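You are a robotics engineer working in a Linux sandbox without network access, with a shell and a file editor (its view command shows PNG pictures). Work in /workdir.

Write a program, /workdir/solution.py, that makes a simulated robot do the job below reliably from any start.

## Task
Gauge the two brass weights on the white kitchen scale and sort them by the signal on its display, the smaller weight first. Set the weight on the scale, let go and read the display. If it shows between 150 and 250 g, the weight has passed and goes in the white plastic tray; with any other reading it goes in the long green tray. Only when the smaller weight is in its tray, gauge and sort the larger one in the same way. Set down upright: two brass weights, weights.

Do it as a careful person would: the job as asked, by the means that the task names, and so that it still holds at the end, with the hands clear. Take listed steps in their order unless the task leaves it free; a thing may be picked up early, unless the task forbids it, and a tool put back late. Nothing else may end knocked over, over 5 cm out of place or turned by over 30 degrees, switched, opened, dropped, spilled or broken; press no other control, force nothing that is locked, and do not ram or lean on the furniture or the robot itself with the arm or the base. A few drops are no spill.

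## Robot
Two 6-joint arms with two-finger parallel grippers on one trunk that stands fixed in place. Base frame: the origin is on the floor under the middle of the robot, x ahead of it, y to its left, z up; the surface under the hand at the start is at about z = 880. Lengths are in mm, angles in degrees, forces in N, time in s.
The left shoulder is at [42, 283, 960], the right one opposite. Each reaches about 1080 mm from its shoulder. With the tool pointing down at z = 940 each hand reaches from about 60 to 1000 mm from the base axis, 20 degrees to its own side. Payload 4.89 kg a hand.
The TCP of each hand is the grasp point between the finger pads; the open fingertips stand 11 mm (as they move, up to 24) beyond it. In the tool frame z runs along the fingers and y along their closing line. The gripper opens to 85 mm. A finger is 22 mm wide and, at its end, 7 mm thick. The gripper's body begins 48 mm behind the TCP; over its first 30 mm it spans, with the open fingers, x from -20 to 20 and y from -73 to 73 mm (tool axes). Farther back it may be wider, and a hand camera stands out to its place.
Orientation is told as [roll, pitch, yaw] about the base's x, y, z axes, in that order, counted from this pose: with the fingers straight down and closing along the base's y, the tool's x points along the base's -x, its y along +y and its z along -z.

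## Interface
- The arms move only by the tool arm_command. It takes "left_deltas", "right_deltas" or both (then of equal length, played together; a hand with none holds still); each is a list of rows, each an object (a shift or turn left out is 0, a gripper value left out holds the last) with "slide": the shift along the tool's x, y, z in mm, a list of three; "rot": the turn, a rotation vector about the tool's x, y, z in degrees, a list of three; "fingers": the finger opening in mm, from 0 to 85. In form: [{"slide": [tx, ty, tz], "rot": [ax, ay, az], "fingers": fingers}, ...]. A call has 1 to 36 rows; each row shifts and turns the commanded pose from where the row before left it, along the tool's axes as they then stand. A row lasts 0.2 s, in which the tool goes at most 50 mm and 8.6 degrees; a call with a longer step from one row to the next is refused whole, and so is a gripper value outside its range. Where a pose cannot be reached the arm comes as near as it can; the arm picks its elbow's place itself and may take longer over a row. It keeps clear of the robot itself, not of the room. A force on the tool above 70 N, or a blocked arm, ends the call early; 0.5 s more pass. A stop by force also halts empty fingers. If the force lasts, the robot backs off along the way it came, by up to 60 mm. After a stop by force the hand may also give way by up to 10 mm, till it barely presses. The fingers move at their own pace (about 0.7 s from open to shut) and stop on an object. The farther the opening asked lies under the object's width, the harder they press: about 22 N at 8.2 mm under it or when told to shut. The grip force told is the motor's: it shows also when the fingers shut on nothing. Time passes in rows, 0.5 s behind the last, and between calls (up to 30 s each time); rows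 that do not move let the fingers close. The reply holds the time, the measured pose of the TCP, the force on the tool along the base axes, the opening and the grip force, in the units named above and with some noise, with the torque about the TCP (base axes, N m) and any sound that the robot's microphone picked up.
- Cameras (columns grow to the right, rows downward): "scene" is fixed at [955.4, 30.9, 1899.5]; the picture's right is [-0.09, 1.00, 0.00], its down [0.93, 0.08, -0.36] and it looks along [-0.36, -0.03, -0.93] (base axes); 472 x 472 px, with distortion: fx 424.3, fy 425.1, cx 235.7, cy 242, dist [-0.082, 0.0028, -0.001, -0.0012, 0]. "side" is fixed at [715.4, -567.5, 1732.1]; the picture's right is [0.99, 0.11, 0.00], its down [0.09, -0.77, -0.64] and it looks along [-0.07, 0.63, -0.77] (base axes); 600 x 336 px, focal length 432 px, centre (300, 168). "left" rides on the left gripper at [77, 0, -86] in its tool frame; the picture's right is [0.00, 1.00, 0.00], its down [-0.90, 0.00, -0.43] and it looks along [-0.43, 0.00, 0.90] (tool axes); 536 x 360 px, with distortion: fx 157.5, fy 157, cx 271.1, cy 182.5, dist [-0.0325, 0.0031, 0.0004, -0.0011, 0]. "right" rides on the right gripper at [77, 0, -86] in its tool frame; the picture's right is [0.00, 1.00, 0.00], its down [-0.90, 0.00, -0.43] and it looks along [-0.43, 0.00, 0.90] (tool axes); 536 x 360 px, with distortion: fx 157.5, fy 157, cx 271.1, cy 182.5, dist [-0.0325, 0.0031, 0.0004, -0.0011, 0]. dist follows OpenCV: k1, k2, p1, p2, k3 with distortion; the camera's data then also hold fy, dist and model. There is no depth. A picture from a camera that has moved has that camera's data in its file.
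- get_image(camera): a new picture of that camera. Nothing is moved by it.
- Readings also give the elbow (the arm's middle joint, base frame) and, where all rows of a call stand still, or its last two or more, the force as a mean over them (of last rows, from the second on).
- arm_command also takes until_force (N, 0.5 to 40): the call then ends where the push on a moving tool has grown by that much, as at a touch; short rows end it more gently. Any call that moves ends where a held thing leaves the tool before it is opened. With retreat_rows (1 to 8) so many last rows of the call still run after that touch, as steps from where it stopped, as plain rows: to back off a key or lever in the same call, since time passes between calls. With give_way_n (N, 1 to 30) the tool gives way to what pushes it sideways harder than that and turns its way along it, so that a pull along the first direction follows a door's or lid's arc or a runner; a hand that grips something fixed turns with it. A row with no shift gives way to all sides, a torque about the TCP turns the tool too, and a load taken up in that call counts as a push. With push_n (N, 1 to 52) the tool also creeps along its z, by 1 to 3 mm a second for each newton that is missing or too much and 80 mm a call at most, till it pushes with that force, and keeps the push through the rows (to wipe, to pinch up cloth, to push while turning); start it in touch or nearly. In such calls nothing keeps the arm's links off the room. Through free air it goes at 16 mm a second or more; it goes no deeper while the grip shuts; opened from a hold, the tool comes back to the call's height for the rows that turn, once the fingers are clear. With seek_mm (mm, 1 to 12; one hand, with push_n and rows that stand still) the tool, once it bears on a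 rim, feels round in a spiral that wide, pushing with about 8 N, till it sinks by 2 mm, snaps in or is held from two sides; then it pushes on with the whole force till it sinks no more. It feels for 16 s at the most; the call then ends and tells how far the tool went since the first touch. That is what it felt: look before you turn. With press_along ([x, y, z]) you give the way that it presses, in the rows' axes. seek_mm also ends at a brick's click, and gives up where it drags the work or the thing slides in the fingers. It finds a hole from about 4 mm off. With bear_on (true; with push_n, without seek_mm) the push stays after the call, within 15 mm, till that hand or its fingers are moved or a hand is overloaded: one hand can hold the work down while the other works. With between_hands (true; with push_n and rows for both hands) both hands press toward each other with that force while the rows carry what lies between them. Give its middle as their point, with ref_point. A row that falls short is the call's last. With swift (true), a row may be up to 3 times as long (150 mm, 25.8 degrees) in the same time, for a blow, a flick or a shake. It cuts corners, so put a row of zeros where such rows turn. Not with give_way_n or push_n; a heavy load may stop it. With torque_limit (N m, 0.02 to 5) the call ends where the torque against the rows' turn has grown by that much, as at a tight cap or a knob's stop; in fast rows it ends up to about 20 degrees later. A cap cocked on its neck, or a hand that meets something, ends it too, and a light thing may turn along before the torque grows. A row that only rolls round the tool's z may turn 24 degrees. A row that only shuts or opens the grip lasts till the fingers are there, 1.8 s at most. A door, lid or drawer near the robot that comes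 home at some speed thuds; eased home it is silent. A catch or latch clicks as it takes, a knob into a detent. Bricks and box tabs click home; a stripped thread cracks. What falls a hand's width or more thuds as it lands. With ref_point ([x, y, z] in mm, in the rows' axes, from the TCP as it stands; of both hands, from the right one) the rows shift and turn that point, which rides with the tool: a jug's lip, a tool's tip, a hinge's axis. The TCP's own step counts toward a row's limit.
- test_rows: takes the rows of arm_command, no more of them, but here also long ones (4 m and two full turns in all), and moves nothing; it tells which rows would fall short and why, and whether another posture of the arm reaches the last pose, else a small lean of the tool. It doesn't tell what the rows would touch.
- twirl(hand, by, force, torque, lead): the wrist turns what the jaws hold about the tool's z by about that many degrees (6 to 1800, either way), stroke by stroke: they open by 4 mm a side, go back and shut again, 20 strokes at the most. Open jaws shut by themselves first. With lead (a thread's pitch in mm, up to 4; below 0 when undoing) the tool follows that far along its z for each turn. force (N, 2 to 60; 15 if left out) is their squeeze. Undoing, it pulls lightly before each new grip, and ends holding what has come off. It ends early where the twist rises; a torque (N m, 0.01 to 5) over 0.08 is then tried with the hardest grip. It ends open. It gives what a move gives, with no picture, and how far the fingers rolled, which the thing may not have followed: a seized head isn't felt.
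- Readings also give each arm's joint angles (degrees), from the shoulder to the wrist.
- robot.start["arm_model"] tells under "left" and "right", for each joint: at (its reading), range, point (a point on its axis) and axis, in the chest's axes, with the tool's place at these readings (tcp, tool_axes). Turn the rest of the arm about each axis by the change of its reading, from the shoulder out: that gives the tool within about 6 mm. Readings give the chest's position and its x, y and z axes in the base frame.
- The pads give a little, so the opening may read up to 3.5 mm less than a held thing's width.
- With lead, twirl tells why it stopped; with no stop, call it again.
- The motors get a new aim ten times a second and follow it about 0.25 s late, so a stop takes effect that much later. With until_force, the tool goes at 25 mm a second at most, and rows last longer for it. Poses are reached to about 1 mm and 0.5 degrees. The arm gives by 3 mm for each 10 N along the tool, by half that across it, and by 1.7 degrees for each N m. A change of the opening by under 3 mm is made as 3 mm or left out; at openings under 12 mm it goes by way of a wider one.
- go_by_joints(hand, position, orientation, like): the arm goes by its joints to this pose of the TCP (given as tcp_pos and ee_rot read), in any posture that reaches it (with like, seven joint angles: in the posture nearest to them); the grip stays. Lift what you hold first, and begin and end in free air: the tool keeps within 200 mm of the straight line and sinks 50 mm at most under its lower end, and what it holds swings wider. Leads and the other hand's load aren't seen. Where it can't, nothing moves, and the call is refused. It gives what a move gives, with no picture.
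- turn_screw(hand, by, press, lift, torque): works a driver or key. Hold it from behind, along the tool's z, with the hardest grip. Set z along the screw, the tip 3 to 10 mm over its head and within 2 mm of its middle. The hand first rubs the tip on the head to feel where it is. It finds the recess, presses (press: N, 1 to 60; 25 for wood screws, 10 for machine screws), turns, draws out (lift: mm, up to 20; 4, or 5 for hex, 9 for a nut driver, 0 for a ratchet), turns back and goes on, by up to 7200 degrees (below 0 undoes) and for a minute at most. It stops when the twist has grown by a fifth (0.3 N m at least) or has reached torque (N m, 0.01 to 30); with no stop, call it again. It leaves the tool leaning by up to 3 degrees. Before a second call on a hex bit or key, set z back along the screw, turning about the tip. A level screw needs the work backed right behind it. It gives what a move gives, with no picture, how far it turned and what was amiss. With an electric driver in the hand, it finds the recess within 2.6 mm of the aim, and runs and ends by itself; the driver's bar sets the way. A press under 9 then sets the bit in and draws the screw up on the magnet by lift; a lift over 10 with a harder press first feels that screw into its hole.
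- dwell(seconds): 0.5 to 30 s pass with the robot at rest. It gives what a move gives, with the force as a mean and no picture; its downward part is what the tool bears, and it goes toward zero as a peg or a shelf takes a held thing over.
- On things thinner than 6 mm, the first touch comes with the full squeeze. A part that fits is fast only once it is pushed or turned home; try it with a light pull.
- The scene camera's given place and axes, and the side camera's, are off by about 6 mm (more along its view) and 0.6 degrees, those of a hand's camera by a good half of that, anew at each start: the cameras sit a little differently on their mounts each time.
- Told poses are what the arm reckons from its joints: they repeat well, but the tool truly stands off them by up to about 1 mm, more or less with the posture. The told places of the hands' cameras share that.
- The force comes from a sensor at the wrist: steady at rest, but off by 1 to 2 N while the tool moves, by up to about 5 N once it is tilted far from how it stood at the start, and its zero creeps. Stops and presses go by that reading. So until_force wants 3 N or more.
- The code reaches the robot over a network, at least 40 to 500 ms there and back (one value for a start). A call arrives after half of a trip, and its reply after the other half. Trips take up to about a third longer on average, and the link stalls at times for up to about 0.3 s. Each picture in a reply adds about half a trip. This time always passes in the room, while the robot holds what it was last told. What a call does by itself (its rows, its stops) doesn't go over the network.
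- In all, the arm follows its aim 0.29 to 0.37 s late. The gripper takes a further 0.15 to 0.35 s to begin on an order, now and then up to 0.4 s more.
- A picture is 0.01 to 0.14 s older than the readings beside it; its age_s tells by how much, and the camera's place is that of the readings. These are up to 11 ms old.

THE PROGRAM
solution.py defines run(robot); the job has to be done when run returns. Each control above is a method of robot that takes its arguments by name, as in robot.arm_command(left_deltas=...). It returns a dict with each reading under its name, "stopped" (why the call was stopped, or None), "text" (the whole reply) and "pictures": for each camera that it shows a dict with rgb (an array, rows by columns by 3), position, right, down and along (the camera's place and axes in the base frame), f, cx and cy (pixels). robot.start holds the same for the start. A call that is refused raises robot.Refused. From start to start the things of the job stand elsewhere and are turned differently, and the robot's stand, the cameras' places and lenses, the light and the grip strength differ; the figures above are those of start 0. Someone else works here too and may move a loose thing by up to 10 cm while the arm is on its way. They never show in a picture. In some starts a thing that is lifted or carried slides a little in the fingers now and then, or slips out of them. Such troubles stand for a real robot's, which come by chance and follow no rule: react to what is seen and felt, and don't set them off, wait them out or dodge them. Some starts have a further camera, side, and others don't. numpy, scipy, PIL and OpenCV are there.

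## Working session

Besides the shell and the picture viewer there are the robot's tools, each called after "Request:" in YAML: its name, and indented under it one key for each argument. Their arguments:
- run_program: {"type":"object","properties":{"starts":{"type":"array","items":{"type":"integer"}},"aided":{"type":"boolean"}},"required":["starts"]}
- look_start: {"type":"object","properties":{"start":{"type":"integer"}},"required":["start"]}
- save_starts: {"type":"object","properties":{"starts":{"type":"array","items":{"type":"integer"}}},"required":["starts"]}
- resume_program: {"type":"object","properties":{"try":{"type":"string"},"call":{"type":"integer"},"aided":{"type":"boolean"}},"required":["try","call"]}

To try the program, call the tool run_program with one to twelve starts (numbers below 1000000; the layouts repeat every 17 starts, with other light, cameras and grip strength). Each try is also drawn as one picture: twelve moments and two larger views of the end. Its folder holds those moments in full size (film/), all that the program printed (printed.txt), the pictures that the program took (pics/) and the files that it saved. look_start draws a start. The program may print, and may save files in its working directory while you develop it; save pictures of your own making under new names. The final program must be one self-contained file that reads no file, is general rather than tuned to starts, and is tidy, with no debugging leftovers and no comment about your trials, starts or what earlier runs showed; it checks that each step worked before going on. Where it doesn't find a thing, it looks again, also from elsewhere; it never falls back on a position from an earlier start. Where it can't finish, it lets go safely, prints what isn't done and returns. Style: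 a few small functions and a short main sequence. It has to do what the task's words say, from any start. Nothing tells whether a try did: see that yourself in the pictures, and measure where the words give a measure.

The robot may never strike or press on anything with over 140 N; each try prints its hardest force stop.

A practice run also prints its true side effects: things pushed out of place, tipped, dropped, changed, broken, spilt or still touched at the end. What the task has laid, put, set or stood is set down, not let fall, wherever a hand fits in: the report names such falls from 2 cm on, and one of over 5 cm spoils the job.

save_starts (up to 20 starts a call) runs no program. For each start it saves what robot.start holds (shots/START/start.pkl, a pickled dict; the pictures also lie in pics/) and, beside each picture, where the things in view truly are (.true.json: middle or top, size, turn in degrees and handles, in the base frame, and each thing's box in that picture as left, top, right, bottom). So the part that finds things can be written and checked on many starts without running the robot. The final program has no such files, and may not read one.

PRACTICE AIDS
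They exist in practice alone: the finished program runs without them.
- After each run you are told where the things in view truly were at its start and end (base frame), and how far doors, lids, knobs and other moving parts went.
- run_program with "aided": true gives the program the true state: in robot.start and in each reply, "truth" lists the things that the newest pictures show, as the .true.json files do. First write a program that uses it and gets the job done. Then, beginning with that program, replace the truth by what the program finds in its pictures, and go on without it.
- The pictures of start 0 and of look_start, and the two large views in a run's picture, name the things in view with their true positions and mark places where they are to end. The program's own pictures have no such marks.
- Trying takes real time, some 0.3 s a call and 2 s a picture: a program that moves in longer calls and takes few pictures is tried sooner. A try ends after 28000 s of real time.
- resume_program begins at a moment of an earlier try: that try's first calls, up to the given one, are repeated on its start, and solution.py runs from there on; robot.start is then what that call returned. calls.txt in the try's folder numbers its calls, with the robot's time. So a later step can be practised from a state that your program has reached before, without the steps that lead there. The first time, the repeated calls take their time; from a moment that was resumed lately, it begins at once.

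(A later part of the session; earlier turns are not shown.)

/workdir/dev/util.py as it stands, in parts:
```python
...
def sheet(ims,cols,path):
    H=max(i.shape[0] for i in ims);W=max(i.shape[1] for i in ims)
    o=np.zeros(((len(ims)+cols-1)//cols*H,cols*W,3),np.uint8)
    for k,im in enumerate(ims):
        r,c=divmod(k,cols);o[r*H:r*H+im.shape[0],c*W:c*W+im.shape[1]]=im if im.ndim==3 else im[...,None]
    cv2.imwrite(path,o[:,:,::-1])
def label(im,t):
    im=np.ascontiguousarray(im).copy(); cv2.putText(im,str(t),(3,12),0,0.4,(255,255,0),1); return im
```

Request:
run_program:
  starts: [309,310,311,312,313,314,315,316]

```text
start 309: the program ran to its end; ended at 232 s after 154 calls; force stops 0; side effects: none; picture: runs/031_start309/film.png
truly, at the start (base frame, mm): two hundred gram weight middle [556.0, 309.0, 903.0], turned 48.0 degrees; kitchen scale pan top [671.0, 20.0, 898.0], turned -90.0 degrees; tablet tub top [675.0, 255.0, 884.0], turned 95.0 degrees; five hundred gram weight middle [552.0, -124.0, 911.0], turned -155.0 degrees; sponge dish top [908.0, 60.0, 884.0], turned -90.0 degrees; kitchen scale tare button middle [567.0, -35.0, 899.0], slid to -0.0 (shut 0.0, open 2.0); kitchen scale middle [653.0, 20.0, 889.0], turned -90.0 degrees; tablet tub middle [675.0, 255.0, 900.0], turned 95.0 degrees; dishwasher power button middle [476.0, 326.0, 795.0], slid to -0.0 (shut 0.0, open 3.0)
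truly, at the end (base frame, mm): two hundred gram weight middle [671.0, 252.0, 907.0], turned 49.0 degrees; kitchen scale pan top [671.0, 20.0, 898.0], turned -90.0 degrees; tablet tub top [675.0, 255.0, 884.0], turned 95.0 degrees; five hundred gram weight middle [911.0, 63.0, 915.0], turned -142.0 degrees; sponge dish top [908.0, 60.0, 884.0], turned -90.0 degrees; dishwasher power button middle [476.0, 326.0, 795.0], slid to -0.0 (shut 0.0, open 3.0); tablet tub middle [675.0, 255.0, 900.0], turned 95.0 degrees
truly, parts that move: kitchen scale tare button slides from 0 (shut) to 2 (open) mm: -0 at the start, -0 to -0 on the way, -0 at the end; dishwasher power button slides from 0 (shut) to 3 (open) mm: -0 at the start, -0 to -0 on the way, -0 at the end; soap dispenser pump slides from 0 (shut) to 13 (open) mm: -0 at the start, -0 to -0 on the way, -0 at the end; dishwasher start button slides from 0 (shut) to 3 (open) mm: -0 at the start, -0 to -0 on the way, -0 at the end; dishwasher door turns from 0 (shut) to 89 (open) degrees: -0 at the start, -0 to -0 on the way, -0 at the end
The smaller weight read 200 g and stands in the white tray.
Setback: the larger weight is no longer where it was.
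The larger weight read 500 g and stands in the green tray.

start 310: the program ran to its end; ended at 366 s after 238 calls; force stops 0; side effects: none; picture: runs/031_start310/film.png
truly, at the start (base frame, mm): two hundred gram weight middle [539.0, -53.0, 903.0], turned -74.0 degrees; kitchen scale pan top [638.0, -223.0, 898.0], turned -90.0 degrees; tablet tub top [569.0, 140.0, 884.0], turned 76.0 degrees; five hundred gram weight middle [520.0, -423.0, 911.0], turned -90.0 degrees; sponge dish top [875.0, -183.0, 884.0], turned -90.0 degrees; tablet tub middle [569.0, 140.0, 900.0], turned 76.0 degrees; kitchen scale tare button middle [534.0, -278.0, 899.0], slid to -0.0 (shut 0.0, open 2.0); kitchen scale middle [620.0, -223.0, 889.0], turned -90.0 degrees
truly, at the end (base frame, mm): two hundred gram weight middle [566.0, 133.0, 907.0], turned 90.0 degrees; kitchen scale pan top [638.0, -223.0, 898.0], turned -90.0 degrees; tablet tub top [569.0, 140.0, 884.0], turned 76.0 degrees; five hundred gram weight middle [871.0, -187.0, 915.0], turned -73.0 degrees; sponge dish top [875.0, -183.0, 884.0], turned -90.0 degrees; kitchen scale tare button middle [534.0, -278.0, 899.0], slid to -0.0 (shut 0.0, open 2.0); dishwasher power button middle [376.0, 276.0, 795.0], slid to -0.0 (shut 0.0, open 3.0); kitchen scale middle [620.0, -223.0, 889.0], turned -90.0 degrees; tablet tub middle [569.0, 140.0, 900.0], turned 76.0 degrees
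truly, parts that move: kitchen scale tare button slides from 0 (shut) to 2 (open) mm: -0 at the start, -0 to -0 on the way, -0 at the end; soap dispenser pump slides from 0 (shut) to 13 (open) mm: -0 at the start, -0 to -0 on the way, -0 at the end; dishwasher power button slides from 0 (shut) to 3 (open) mm: -0 at the start, -0 to -0 on the way, -0 at the end
Setback: the smaller weight slipped out of the fingers.
Setback: the smaller weight slipped out of the fingers.
The smaller weight read 200 g and stands in the white tray.
The larger weight read 500 g and stands in the green tray.

start 311: the program ran to its end; ended at 404 s after 250 calls; force stops 0; side effects: none; picture: runs/031_start311/film.png
truly, at the start (base frame, mm): two hundred gram weight middle [470.0, 198.0, 903.0], turned 116.0 degrees; kitchen scale pan top [623.0, -30.0, 898.0], turned -90.0 degrees; tablet tub top [653.0, 241.0, 884.0], turned -82.0 degrees; five hundred gram weight middle [480.0, -309.0, 911.0], turned 103.0 degrees; sponge dish top [908.0, -190.0, 884.0], turned 158.0 degrees; tablet tub middle [653.0, 241.0, 900.0], turned -82.0 degrees; kitchen scale tare button middle [519.0, -85.0, 899.0], slid to -0.0 (shut 0.0, open 2.0); kitchen scale middle [605.0, -30.0, 889.0], turned -90.0 degrees; tasting spoon middle [920.0, 273.0, 1027.0], turned 160.0 degrees
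truly, at the end (base frame, mm): two hundred gram weight middle [653.0, 239.0, 907.0], turned 117.0 degrees; kitchen scale pan top [623.0, -30.0, 898.0], turned -90.0 degrees; tablet tub top [653.0, 241.0, 884.0], turned -82.0 degrees; five hundred gram weight middle [910.0, -188.0, 915.0], turned -104.0 degrees; sponge dish top [921.0, -196.0, 884.0], turned 156.0 degrees; dishwasher power button middle [426.0, 276.0, 795.0], slid to -0.0 (shut 0.0, open 3.0); tablet tub middle [653.0, 241.0, 900.0], turned -82.0 degrees; kitchen scale tare button middle [519.0, -85.0, 899.0], slid to -0.0 (shut 0.0, open 2.0)
truly, parts that move: kitchen scale tare button slides from 0 (shut) to 2 (open) mm: -0 at the start, -0 to -0 on the way, -0 at the end; soap dispenser pump slides from 0 (shut) to 13 (open) mm: -0 at the start, -0 to -0 on the way, -0 at the end; dishwasher power button slides from 0 (shut) to 3 (open) mm: -0 at the start, -0 to -0 on the way, -0 at the end; dishwasher start button slides from 0 (shut) to 3 (open) mm: -0 at the start, -0 to -0 on the way, -0 at the end; dishwasher door turns from 0 (shut) to 89 (open) degrees: -0 at the start, -0 to -0 on the way, -0 at the end
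Setback: the smaller weight is no longer where it was.
The smaller weight read 200 g and stands in the white tray.
Setback: the larger weight slipped out of the fingers.
Setback: the larger weight slipped out of the fingers.
The larger weight read 500 g and stands in the green tray.

start 312: the program ran to its end; ended at 262 s after 172 calls; force stops 0; side effects: none; picture: runs/031_start312/film.png
truly, at the start (base frame, mm): two hundred gram weight middle [568.0, 107.0, 903.0], turned -173.0 degrees; kitchen scale pan top [688.0, -145.0, 898.0], turned -90.0 degrees; tablet tub top [586.0, 256.0, 884.0], turned -72.0 degrees; five hundred gram weight middle [567.0, -275.0, 911.0], turned 125.0 degrees; sponge dish top [927.0, -115.0, 884.0], turned 83.0 degrees; tablet tub middle [586.0, 256.0, 900.0], turned -72.0 degrees; kitchen scale tare button middle [584.0, -200.0, 899.0], slid to -0.0 (shut 0.0, open 2.0); kitchen scale middle [670.0, -145.0, 889.0], turned -90.0 degrees
truly, at the end (base frame, mm): two hundred gram weight middle [584.0, 251.0, 907.0], turned 171.0 degrees; kitchen scale pan top [688.0, -145.0, 898.0], turned -90.0 degrees; tablet tub top [586.0, 256.0, 884.0], turned -72.0 degrees; five hundred gram weight middle [929.0, -120.0, 915.0], turned 96.0 degrees; sponge dish top [927.0, -115.0, 884.0], turned 83.0 degrees; tablet tub middle [586.0, 256.0, 900.0], turned -72.0 degrees; dishwasher power button middle [426.0, 276.0, 795.0], slid to -0.0 (shut 0.0, open 3.0); kitchen scale tare button middle [584.0, -200.0, 899.0], slid to -0.0 (shut 0.0, open 2.0)
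truly, parts that move: kitchen scale tare button slides from 0 (shut) to 2 (open) mm: -0 at the start, -0 to -0 on the way, -0 at the end; soap dispenser pump slides from 0 (shut) to 13 (open) mm: -0 at the start, -0 to -0 on the way, -0 at the end; dishwasher start button slides from 0 (shut) to 3 (open) mm: -0 at the start, -0 to -0 on the way, -0 at the end; dishwasher power button slides from 0 (shut) to 3 (open) mm: -0 at the start, -0 to -0 on the way, -0 at the end
Setback: the smaller weight slipped out of the fingers.
Setback: the smaller weight is no longer where it was.
The smaller weight read 200 g and stands in the white tray.
The larger weight read 500 g and stands in the green tray.

start 313: the program ran to its end; ended at 425 s after 257 calls; force stops 0; side effects: none; picture: runs/031_start313/film.png
truly, at the start (base frame, mm): two hundred gram weight middle [607.0, -57.0, 903.0], turned -177.0 degrees; kitchen scale pan top [688.0, -175.0, 898.0], turned -90.0 degrees; tablet tub top [705.0, 276.0, 884.0], turned -180.0 degrees; five hundred gram weight middle [568.0, -305.0, 911.0], turned 53.0 degrees; sponge dish top [936.0, -191.0, 884.0], turned 94.0 degrees; kitchen scale tare button middle [584.0, -230.0, 899.0], slid to -0.0 (shut 0.0, open 2.0); kitchen scale middle [670.0, -175.0, 889.0], turned -90.0 degrees; tablet tub middle [705.0, 276.0, 900.0], turned -180.0 degrees; dishwasher power button middle [426.0, 276.0, 795.0], slid to -0.0 (shut 0.0, open 3.0)
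truly, at the end (base frame, mm): two hundred gram weight middle [705.0, 273.0, 907.0], turned 64.0 degrees; kitchen scale pan top [688.0, -175.0, 898.0], turned -90.0 degrees; tablet tub top [705.0, 276.0, 884.0], turned -180.0 degrees; five hundred gram weight middle [940.0, -190.0, 915.0], turned 24.0 degrees; sponge dish top [936.0, -191.0, 884.0], turned 94.0 degrees; kitchen scale tare button middle [584.0, -230.0, 899.0], slid to -0.0 (shut 0.0, open 2.0); dishwasher power button middle [426.0, 276.0, 795.0], slid to -0.0 (shut 0.0, open 3.0); tablet tub middle [705.0, 276.0, 900.0], turned -180.0 degrees; kitchen scale middle [670.0, -175.0, 889.0], turned -90.0 degrees
truly, parts that move: kitchen scale tare button slides from 0 (shut) to 2 (open) mm: -0 at the start, -0 to -0 on the way, -0 at the end; dishwasher power button slides from 0 (shut) to 3 (open) mm: -0 at the start, -0 to -0 on the way, -0 at the end; soap dispenser pump slides from 0 (shut) to 13 (open) mm: -0 at the start, -0 to -0 on the way, -0 at the end; dishwasher start button slides from 0 (shut) to 3 (open) mm: -0 at the start, -0 to -0 on the way, -0 at the end
Setback: the smaller weight slipped out of the fingers.
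Setback: the smaller weight slipped out of the fingers.
The smaller weight read 200 g and stands in the white tray.
Setback: the larger weight slipped out of the fingers.
The larger weight read 500 g and stands in the green tray.

start 314: the program ran to its end; ended at 312 s after 161 calls; force stops 0; side effects: none; picture: runs/031_start314/film.png
truly, at the start (base frame, mm): two hundred gram weight middle [565.0, 72.0, 903.0], turned -136.0 degrees; kitchen scale pan top [738.0, -86.0, 898.0], turned -90.0 degrees; tablet tub top [710.0, 246.0, 884.0], turned 51.0 degrees; five hundred gram weight middle [581.0, -264.0, 911.0], turned 75.0 degrees; sponge dish top [980.0, -84.0, 884.0], turned -98.0 degrees; kitchen scale tare button middle [634.0, -141.0, 899.0], slid to -0.0 (shut 0.0, open 2.0); tablet tub middle [710.0, 246.0, 900.0], turned 51.0 degrees; kitchen scale middle [720.0, -86.0, 889.0], turned -90.0 degrees
truly, at the end (base frame, mm): two hundred gram weight middle [707.0, 245.0, 907.0], turned -129.0 degrees; kitchen scale pan top [738.0, -86.0, 898.0], turned -90.0 degrees; tablet tub top [710.0, 246.0, 884.0], turned 51.0 degrees; five hundred gram weight middle [979.0, -107.0, 915.0], turned 79.0 degrees; sponge dish top [980.0, -84.0, 884.0], turned -98.0 degrees; dishwasher power button middle [476.0, 276.0, 795.0], slid to -0.0 (shut 0.0, open 3.0); kitchen scale tare button middle [634.0, -141.0, 899.0], slid to -0.0 (shut 0.0, open 2.0); tablet tub middle [710.0, 246.0, 900.0], turned 51.0 degrees
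truly, parts that move: kitchen scale tare button slides from 0 (shut) to 2 (open) mm: -0 at the start, -0 to -0 on the way, -0 at the end; soap dispenser pump slides from 0 (shut) to 13 (open) mm: -0 at the start, -0 to -0 on the way, -0 at the end; dishwasher start button slides from 0 (shut) to 3 (open) mm: -0 at the start, -0 to -0 on the way, -0 at the end; dishwasher door turns from 0 (shut) to 89 (open) degrees: -0 at the start, -0 to -0 on the way, -0 at the end; dishwasher power button slides from 0 (shut) to 3 (open) mm: -0 at the start, -0 to -0 on the way, -0 at the end
The smaller weight read 200 g and stands in the white tray.
Setback: the larger weight slipped out of the fingers.
The larger weight read 500 g and stands in the green tray.

start 315: the program ran to its end; ended at 292 s after 158 calls; force stops 0; side effects: none; picture: runs/031_start315/film.png
truly, at the start (base frame, mm): two hundred gram weight middle [484.0, 48.0, 903.0], turned -138.0 degrees; kitchen scale pan top [653.0, -30.0, 898.0], turned -90.0 degrees; tablet tub top [660.0, 170.0, 884.0], turned -169.0 degrees; five hundred gram weight middle [492.0, -260.0, 911.0], turned 2.0 degrees; sponge dish top [890.0, 10.0, 884.0], turned -90.0 degrees; tablet tub middle [660.0, 170.0, 900.0], turned -169.0 degrees; kitchen scale tare button middle [549.0, -85.0, 899.0], slid to -0.0 (shut 0.0, open 2.0); kitchen scale middle [635.0, -30.0, 889.0], turned -90.0 degrees; tasting spoon middle [950.0, 273.0, 1027.0], turned 160.0 degrees
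truly, at the end (base frame, mm): two hundred gram weight middle [657.0, 162.0, 907.0], turned -118.0 degrees; kitchen scale pan top [653.0, -30.0, 898.0], turned -90.0 degrees; tablet tub top [660.0, 170.0, 884.0], turned -169.0 degrees; five hundred gram weight middle [893.0, 15.0, 915.0], turned 18.0 degrees; sponge dish top [890.0, 10.0, 884.0], turned -90.0 degrees; dishwasher power button middle [426.0, 276.0, 795.0], slid to -0.0 (shut 0.0, open 3.0); kitchen scale tare button middle [549.0, -85.0, 899.0], slid to -0.0 (shut 0.0, open 2.0); tablet tub middle [660.0, 170.0, 900.0], turned -169.0 degrees
truly, parts that move: kitchen scale tare button slides from 0 (shut) to 2 (open) mm: -0 at the start, -0 to -0 on the way, -0 at the end; soap dispenser pump slides from 0 (shut) to 13 (open) mm: -0 at the start, -0 to -0 on the way, -0 at the end; dishwasher start button slides from 0 (shut) to 3 (open) mm: -0 at the start, -0 to -0 on the way, -0 at the end; dishwasher power button slides from 0 (shut) to 3 (open) mm: -0 at the start, -0 to -0 on the way, -0 at the end; dishwasher door turns from 0 (shut) to 89 (open) degrees: -0 at the start, -0 to -0 on the way, -0 at the end
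The smaller weight read 200 g and stands in the white tray.
The larger weight read 500 g and stands in the green tray.

start 316: the program ran to its end; ended at 229 s after 142 calls; force stops 0; side effects: none; picture: runs/031_start316/film.png
truly, at the start (base frame, mm): two hundred gram weight middle [514.0, -65.0, 903.0], turned 79.0 degrees; kitchen scale pan top [638.0, -225.0, 898.0], turned -90.0 degrees; tablet tub top [590.0, 170.0, 884.0], turned -124.0 degrees; five hundred gram weight middle [488.0, -364.0, 911.0], turned 83.0 degrees; sponge dish top [849.0, -184.0, 884.0], turned 81.0 degrees; tablet tub middle [590.0, 170.0, 900.0], turned -124.0 degrees; kitchen scale tare button middle [534.0, -280.0, 899.0], slid to -0.0 (shut 0.0, open 2.0); kitchen scale middle [620.0, -225.0, 889.0], turned -90.0 degrees
truly, at the end (base frame, mm): two hundred gram weight middle [586.0, 169.0, 907.0], turned 85.0 degrees; kitchen scale pan top [638.0, -225.0, 898.0], turned -90.0 degrees; tablet tub top [590.0, 170.0, 884.0], turned -125.0 degrees; five hundred gram weight middle [844.0, -187.0, 915.0], turned 85.0 degrees; sponge dish top [849.0, -184.0, 884.0], turned 81.0 degrees; kitchen scale tare button middle [534.0, -280.0, 899.0], slid to -0.0 (shut 0.0, open 2.0); kitchen scale middle [620.0, -225.0, 889.0], turned -90.0 degrees; dishwasher power button middle [376.0, 226.0, 795.0], slid to -0.0 (shut 0.0, open 3.0); tablet tub middle [590.0, 170.0, 900.0], turned -125.0 degrees
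truly, parts that move: kitchen scale tare button slides from 0 (shut) to 2 (open) mm: -0 at the start, -0 to -0 on the way, -0 at the end; soap dispenser pump slides from 0 (shut) to 13 (open) mm: -0 at the start, -0 to -0 on the way, -0 at the end; dishwasher start button slides from 0 (shut) to 3 (open) mm: -0 at the start, -0 to -0 on the way, -0 at the end; dishwasher power button slides from 0 (shut) to 3 (open) mm: -0 at the start, -0 to -0 on the way, -0 at the end
The smaller weight read 200 g and stands in the white tray.
The larger weight read 500 g and stands in the green tray.
```

```bash
cd /workdir && cmp solution.py dev/main.py && echo same; ls runs | tail -20; ls runs/030_start308 runs/030_start308/film | head -40
```

```text
same
028_start215
028_start216
029_start212
030_start300
030_start301
030_start302
030_start303
030_start304
030_start305
030_start306
030_start307
030_start308
031_start309
031_start310
031_start311
031_start312
031_start313
031_start314
031_start315
031_start316
runs/030_start308:
calls.txt
film
film.png
pics
printed.txt
solution.py

runs/030_start308/film:
00_0s.png
01_20s.png
02_37s.png
03_57s.png
04_78s.png
05_101s.png
06_128s.png
07_158s.png
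08_190s.png
09_224s.png
10_264s.png
11_286s.png
```

```bash
cd /workdir && cat > /tmp/ends.py <<'EOF'
import sys,glob; sys.path.insert(0,'dev')
from util import *
ims=[]
for r in sorted(glob.glob('runs/03[01]_start3*')):
    f=sorted(glob.glob(r+'/film/*.png'))[-1]; im=cv2.imread(f)[...,::-1]
    h,w=im.shape[:2]
    im=cv2.resize(np.ascontiguousarray(im[int(h*.33):int(h*.92),int(w*.25):]),(400,315),interpolation=cv2.INTER_CUBIC)
    ims.append(label(im,r[-3:]))
ims.append(np.zeros_like(ims[0])); ims+= [np.zeros_like(ims[0])]*2
sheet(ims,5,'dev/m1.png')
EOF
python3 /tmp/ends.py; ls runs/031_start311/pics | grep png | wc -l; ls runs/031_start311/pics | grep png | tr '\n' ' '
```

```text
70
000_left.png 000_right.png 000_scene.png 000_side.png 003_scene.png 007_right.png 009_right.png 014_left.png 017_left.png 022_right.png 024_right.png 029_left.png 031_left.png 036_left.png 041_left.png 043_left.png 051_right.png 055_right.png 060_right.png 072_right.png 074_right.png 078_right.png 083_right.png 088_left.png 090_left.png 095_left.png 098_left.png 103_left.png 116_left.png 118_left.png 123_right.png 125_right.png 129_right.png 132_right.png 140_right.png 142_right.png 146_right.png 149_right.png 153_right.png 165_right.png 167_right.png 170_right.png 175_right.png 178_right.png 180_right.png 185_right.png 187_right.png 197_right.png 199_right.png 202_right.png 206_right.png 210_right.png 220_right.png 223_right.png 225_right.png 227_right.png 231_right.png 235_right.png 239_right.png 250_right.png 252_right.png 254_right.png 257_right.png 261_right.png 264_right.png 268_right.png 272_right.png 283_right.png 285_right.png 288_scene.png 
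```

View /workdir/dev/m1.png

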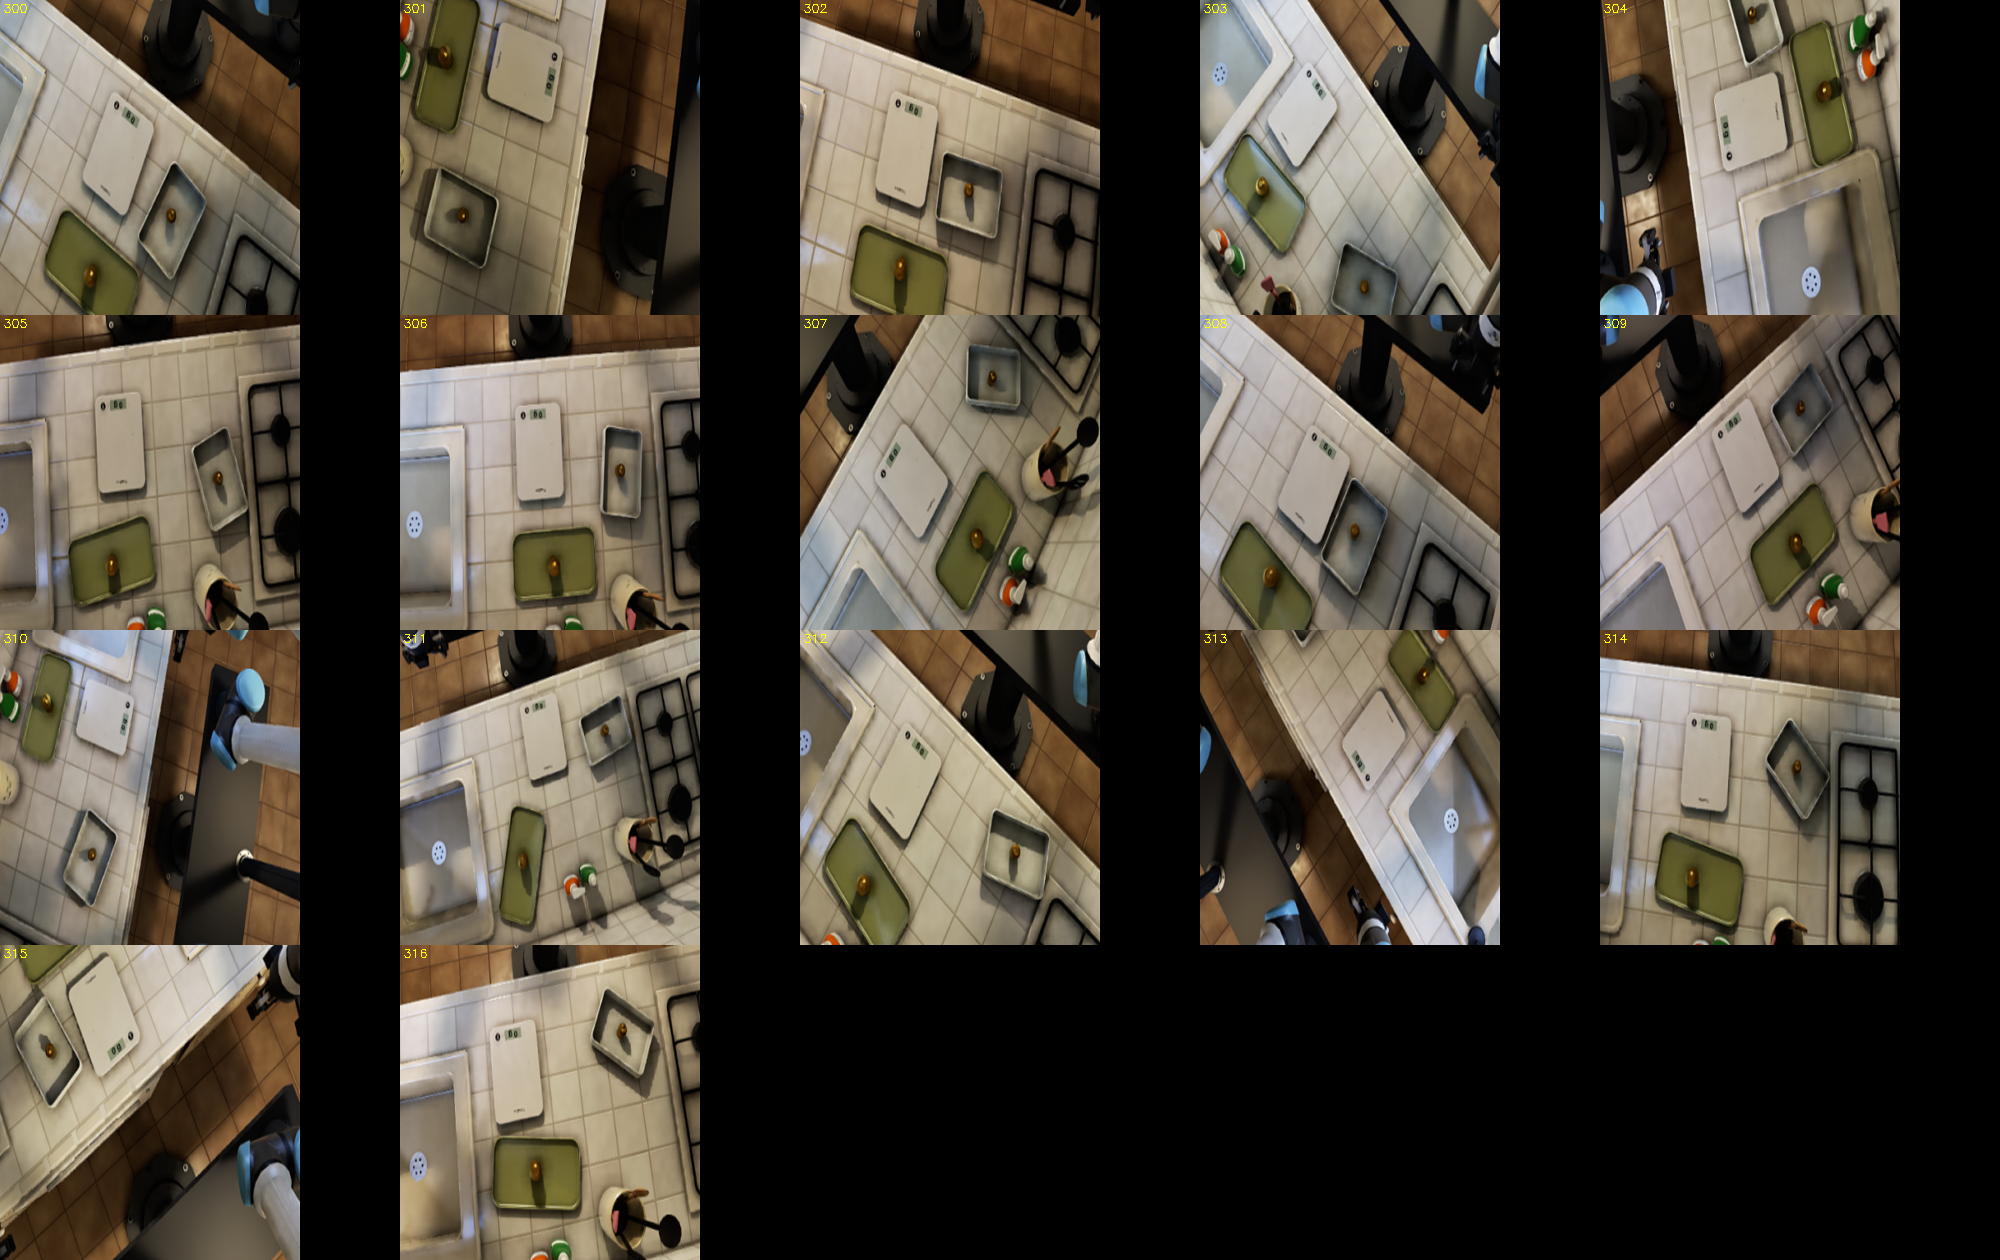

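View /workdir/runs/031_start311/film.png

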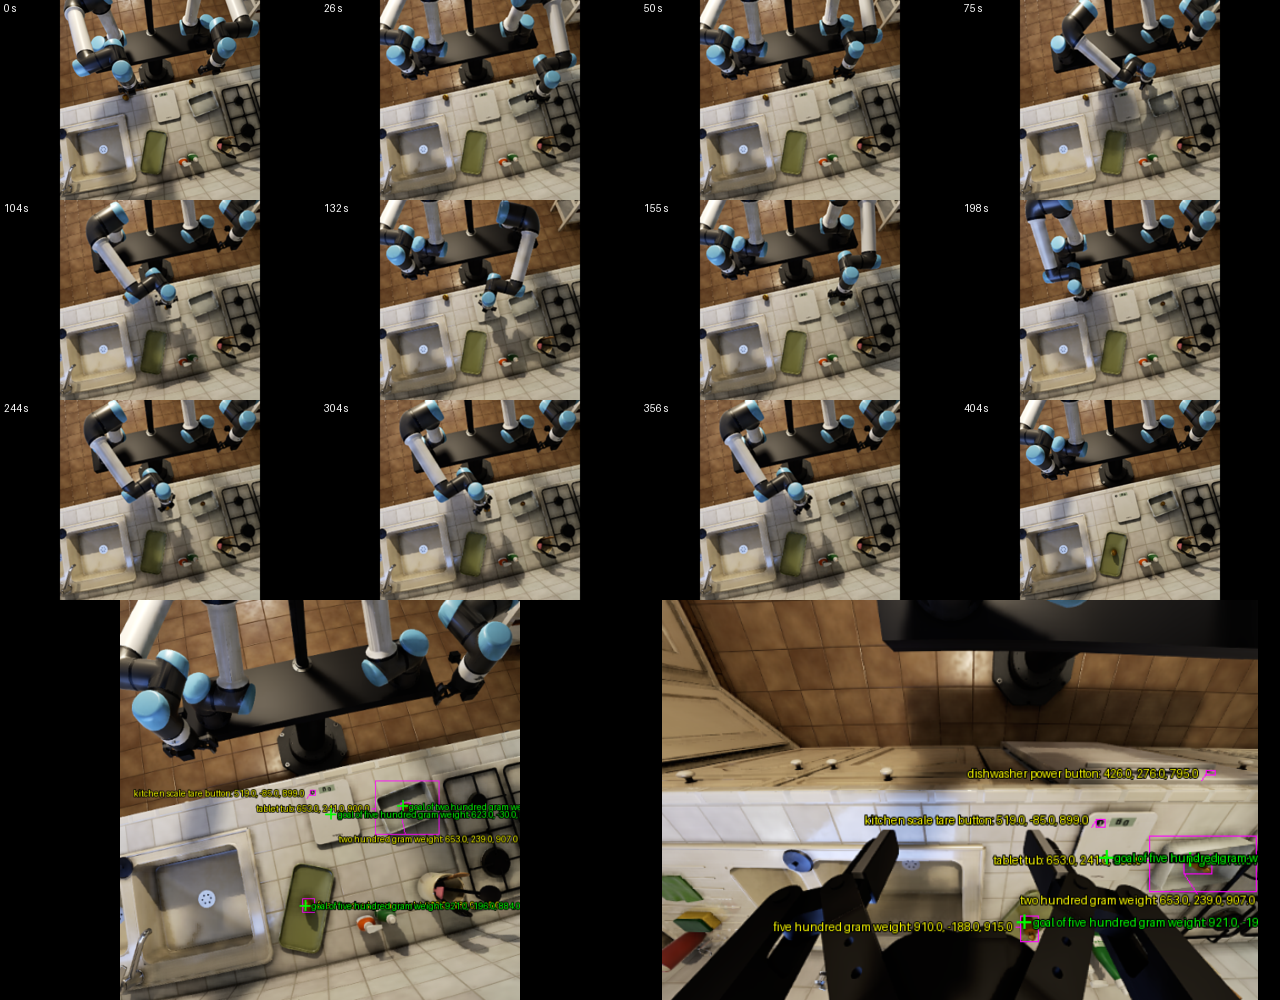

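```bash
cd /workdir && cat > /tmp/s.py <<'EOF'
import sys,glob; sys.path.insert(0,'dev')
from util import *
ks=[175,180,185,187,197,199,202,206,210,220,223,225]
sheet([label(np.ascontiguousarray(cv2.imread(glob.glob(f'runs/031_start311/pics/{k:03d}_*.png')[0])[...,::-1]),str(k)) for k in ks],3,'dev/m1.png')
EOF
python3 /tmp/s.py; grep -c slipped runs/03[01]_start3*/printed.txt; grep -c "no longer" runs/03[01]_start3*/printed.txt | grep -v ":0"; grep -n -i -E "truth|debug|start [0-9]|trial|pickle|open\(|TODO" solution.py; python3 -m pyflakes solution.py 2>&1 | head; for r in runs/03[01]_start3*; do cmp -s $r/solution.py solution.py || echo differs $r; done
```

```text
runs/030_start300/printed.txt:0
runs/030_start301/printed.txt:0
runs/030_start302/printed.txt:0
runs/030_start303/printed.txt:0
runs/030_start304/printed.txt:0
runs/030_start305/printed.txt:0
runs/030_start306/printed.txt:0
runs/030_start307/printed.txt:0
runs/030_start308/printed.txt:1
runs/031_start309/printed.txt:0
runs/031_start310/printed.txt:2
runs/031_start311/printed.txt:2
runs/031_start312/printed.txt:1
runs/031_start313/printed.txt:3
runs/031_start314/printed.txt:1
runs/031_start315/printed.txt:0
runs/031_start316/printed.txt:0
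runs/030_start300/printed.txt:1
runs/030_start305/printed.txt:1
runs/031_start309/printed.txt:1
runs/031_start311/printed.txt:1
runs/031_start312/printed.txt:1
python3.13: No module named pyflakes
```

View /workdir/dev/m1.png

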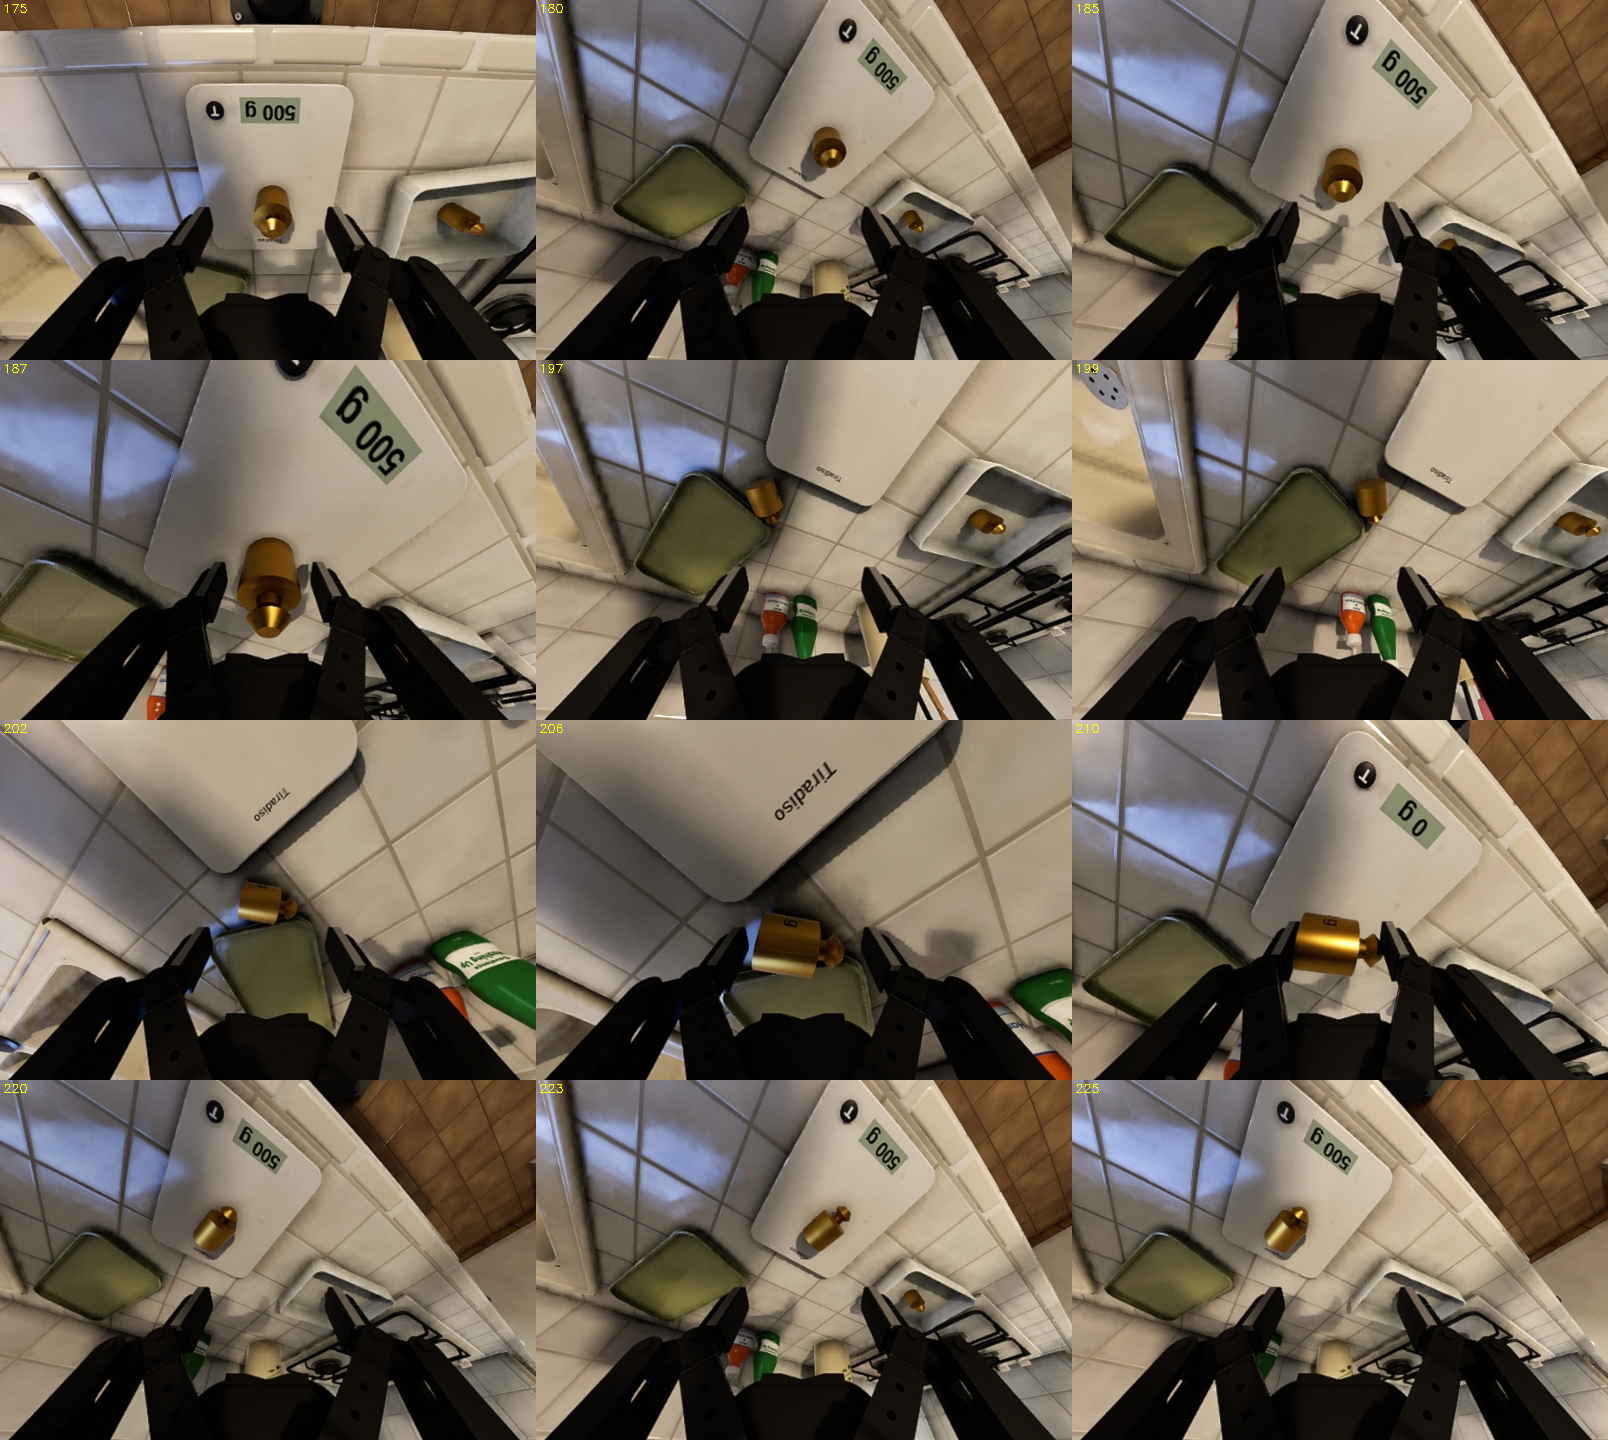

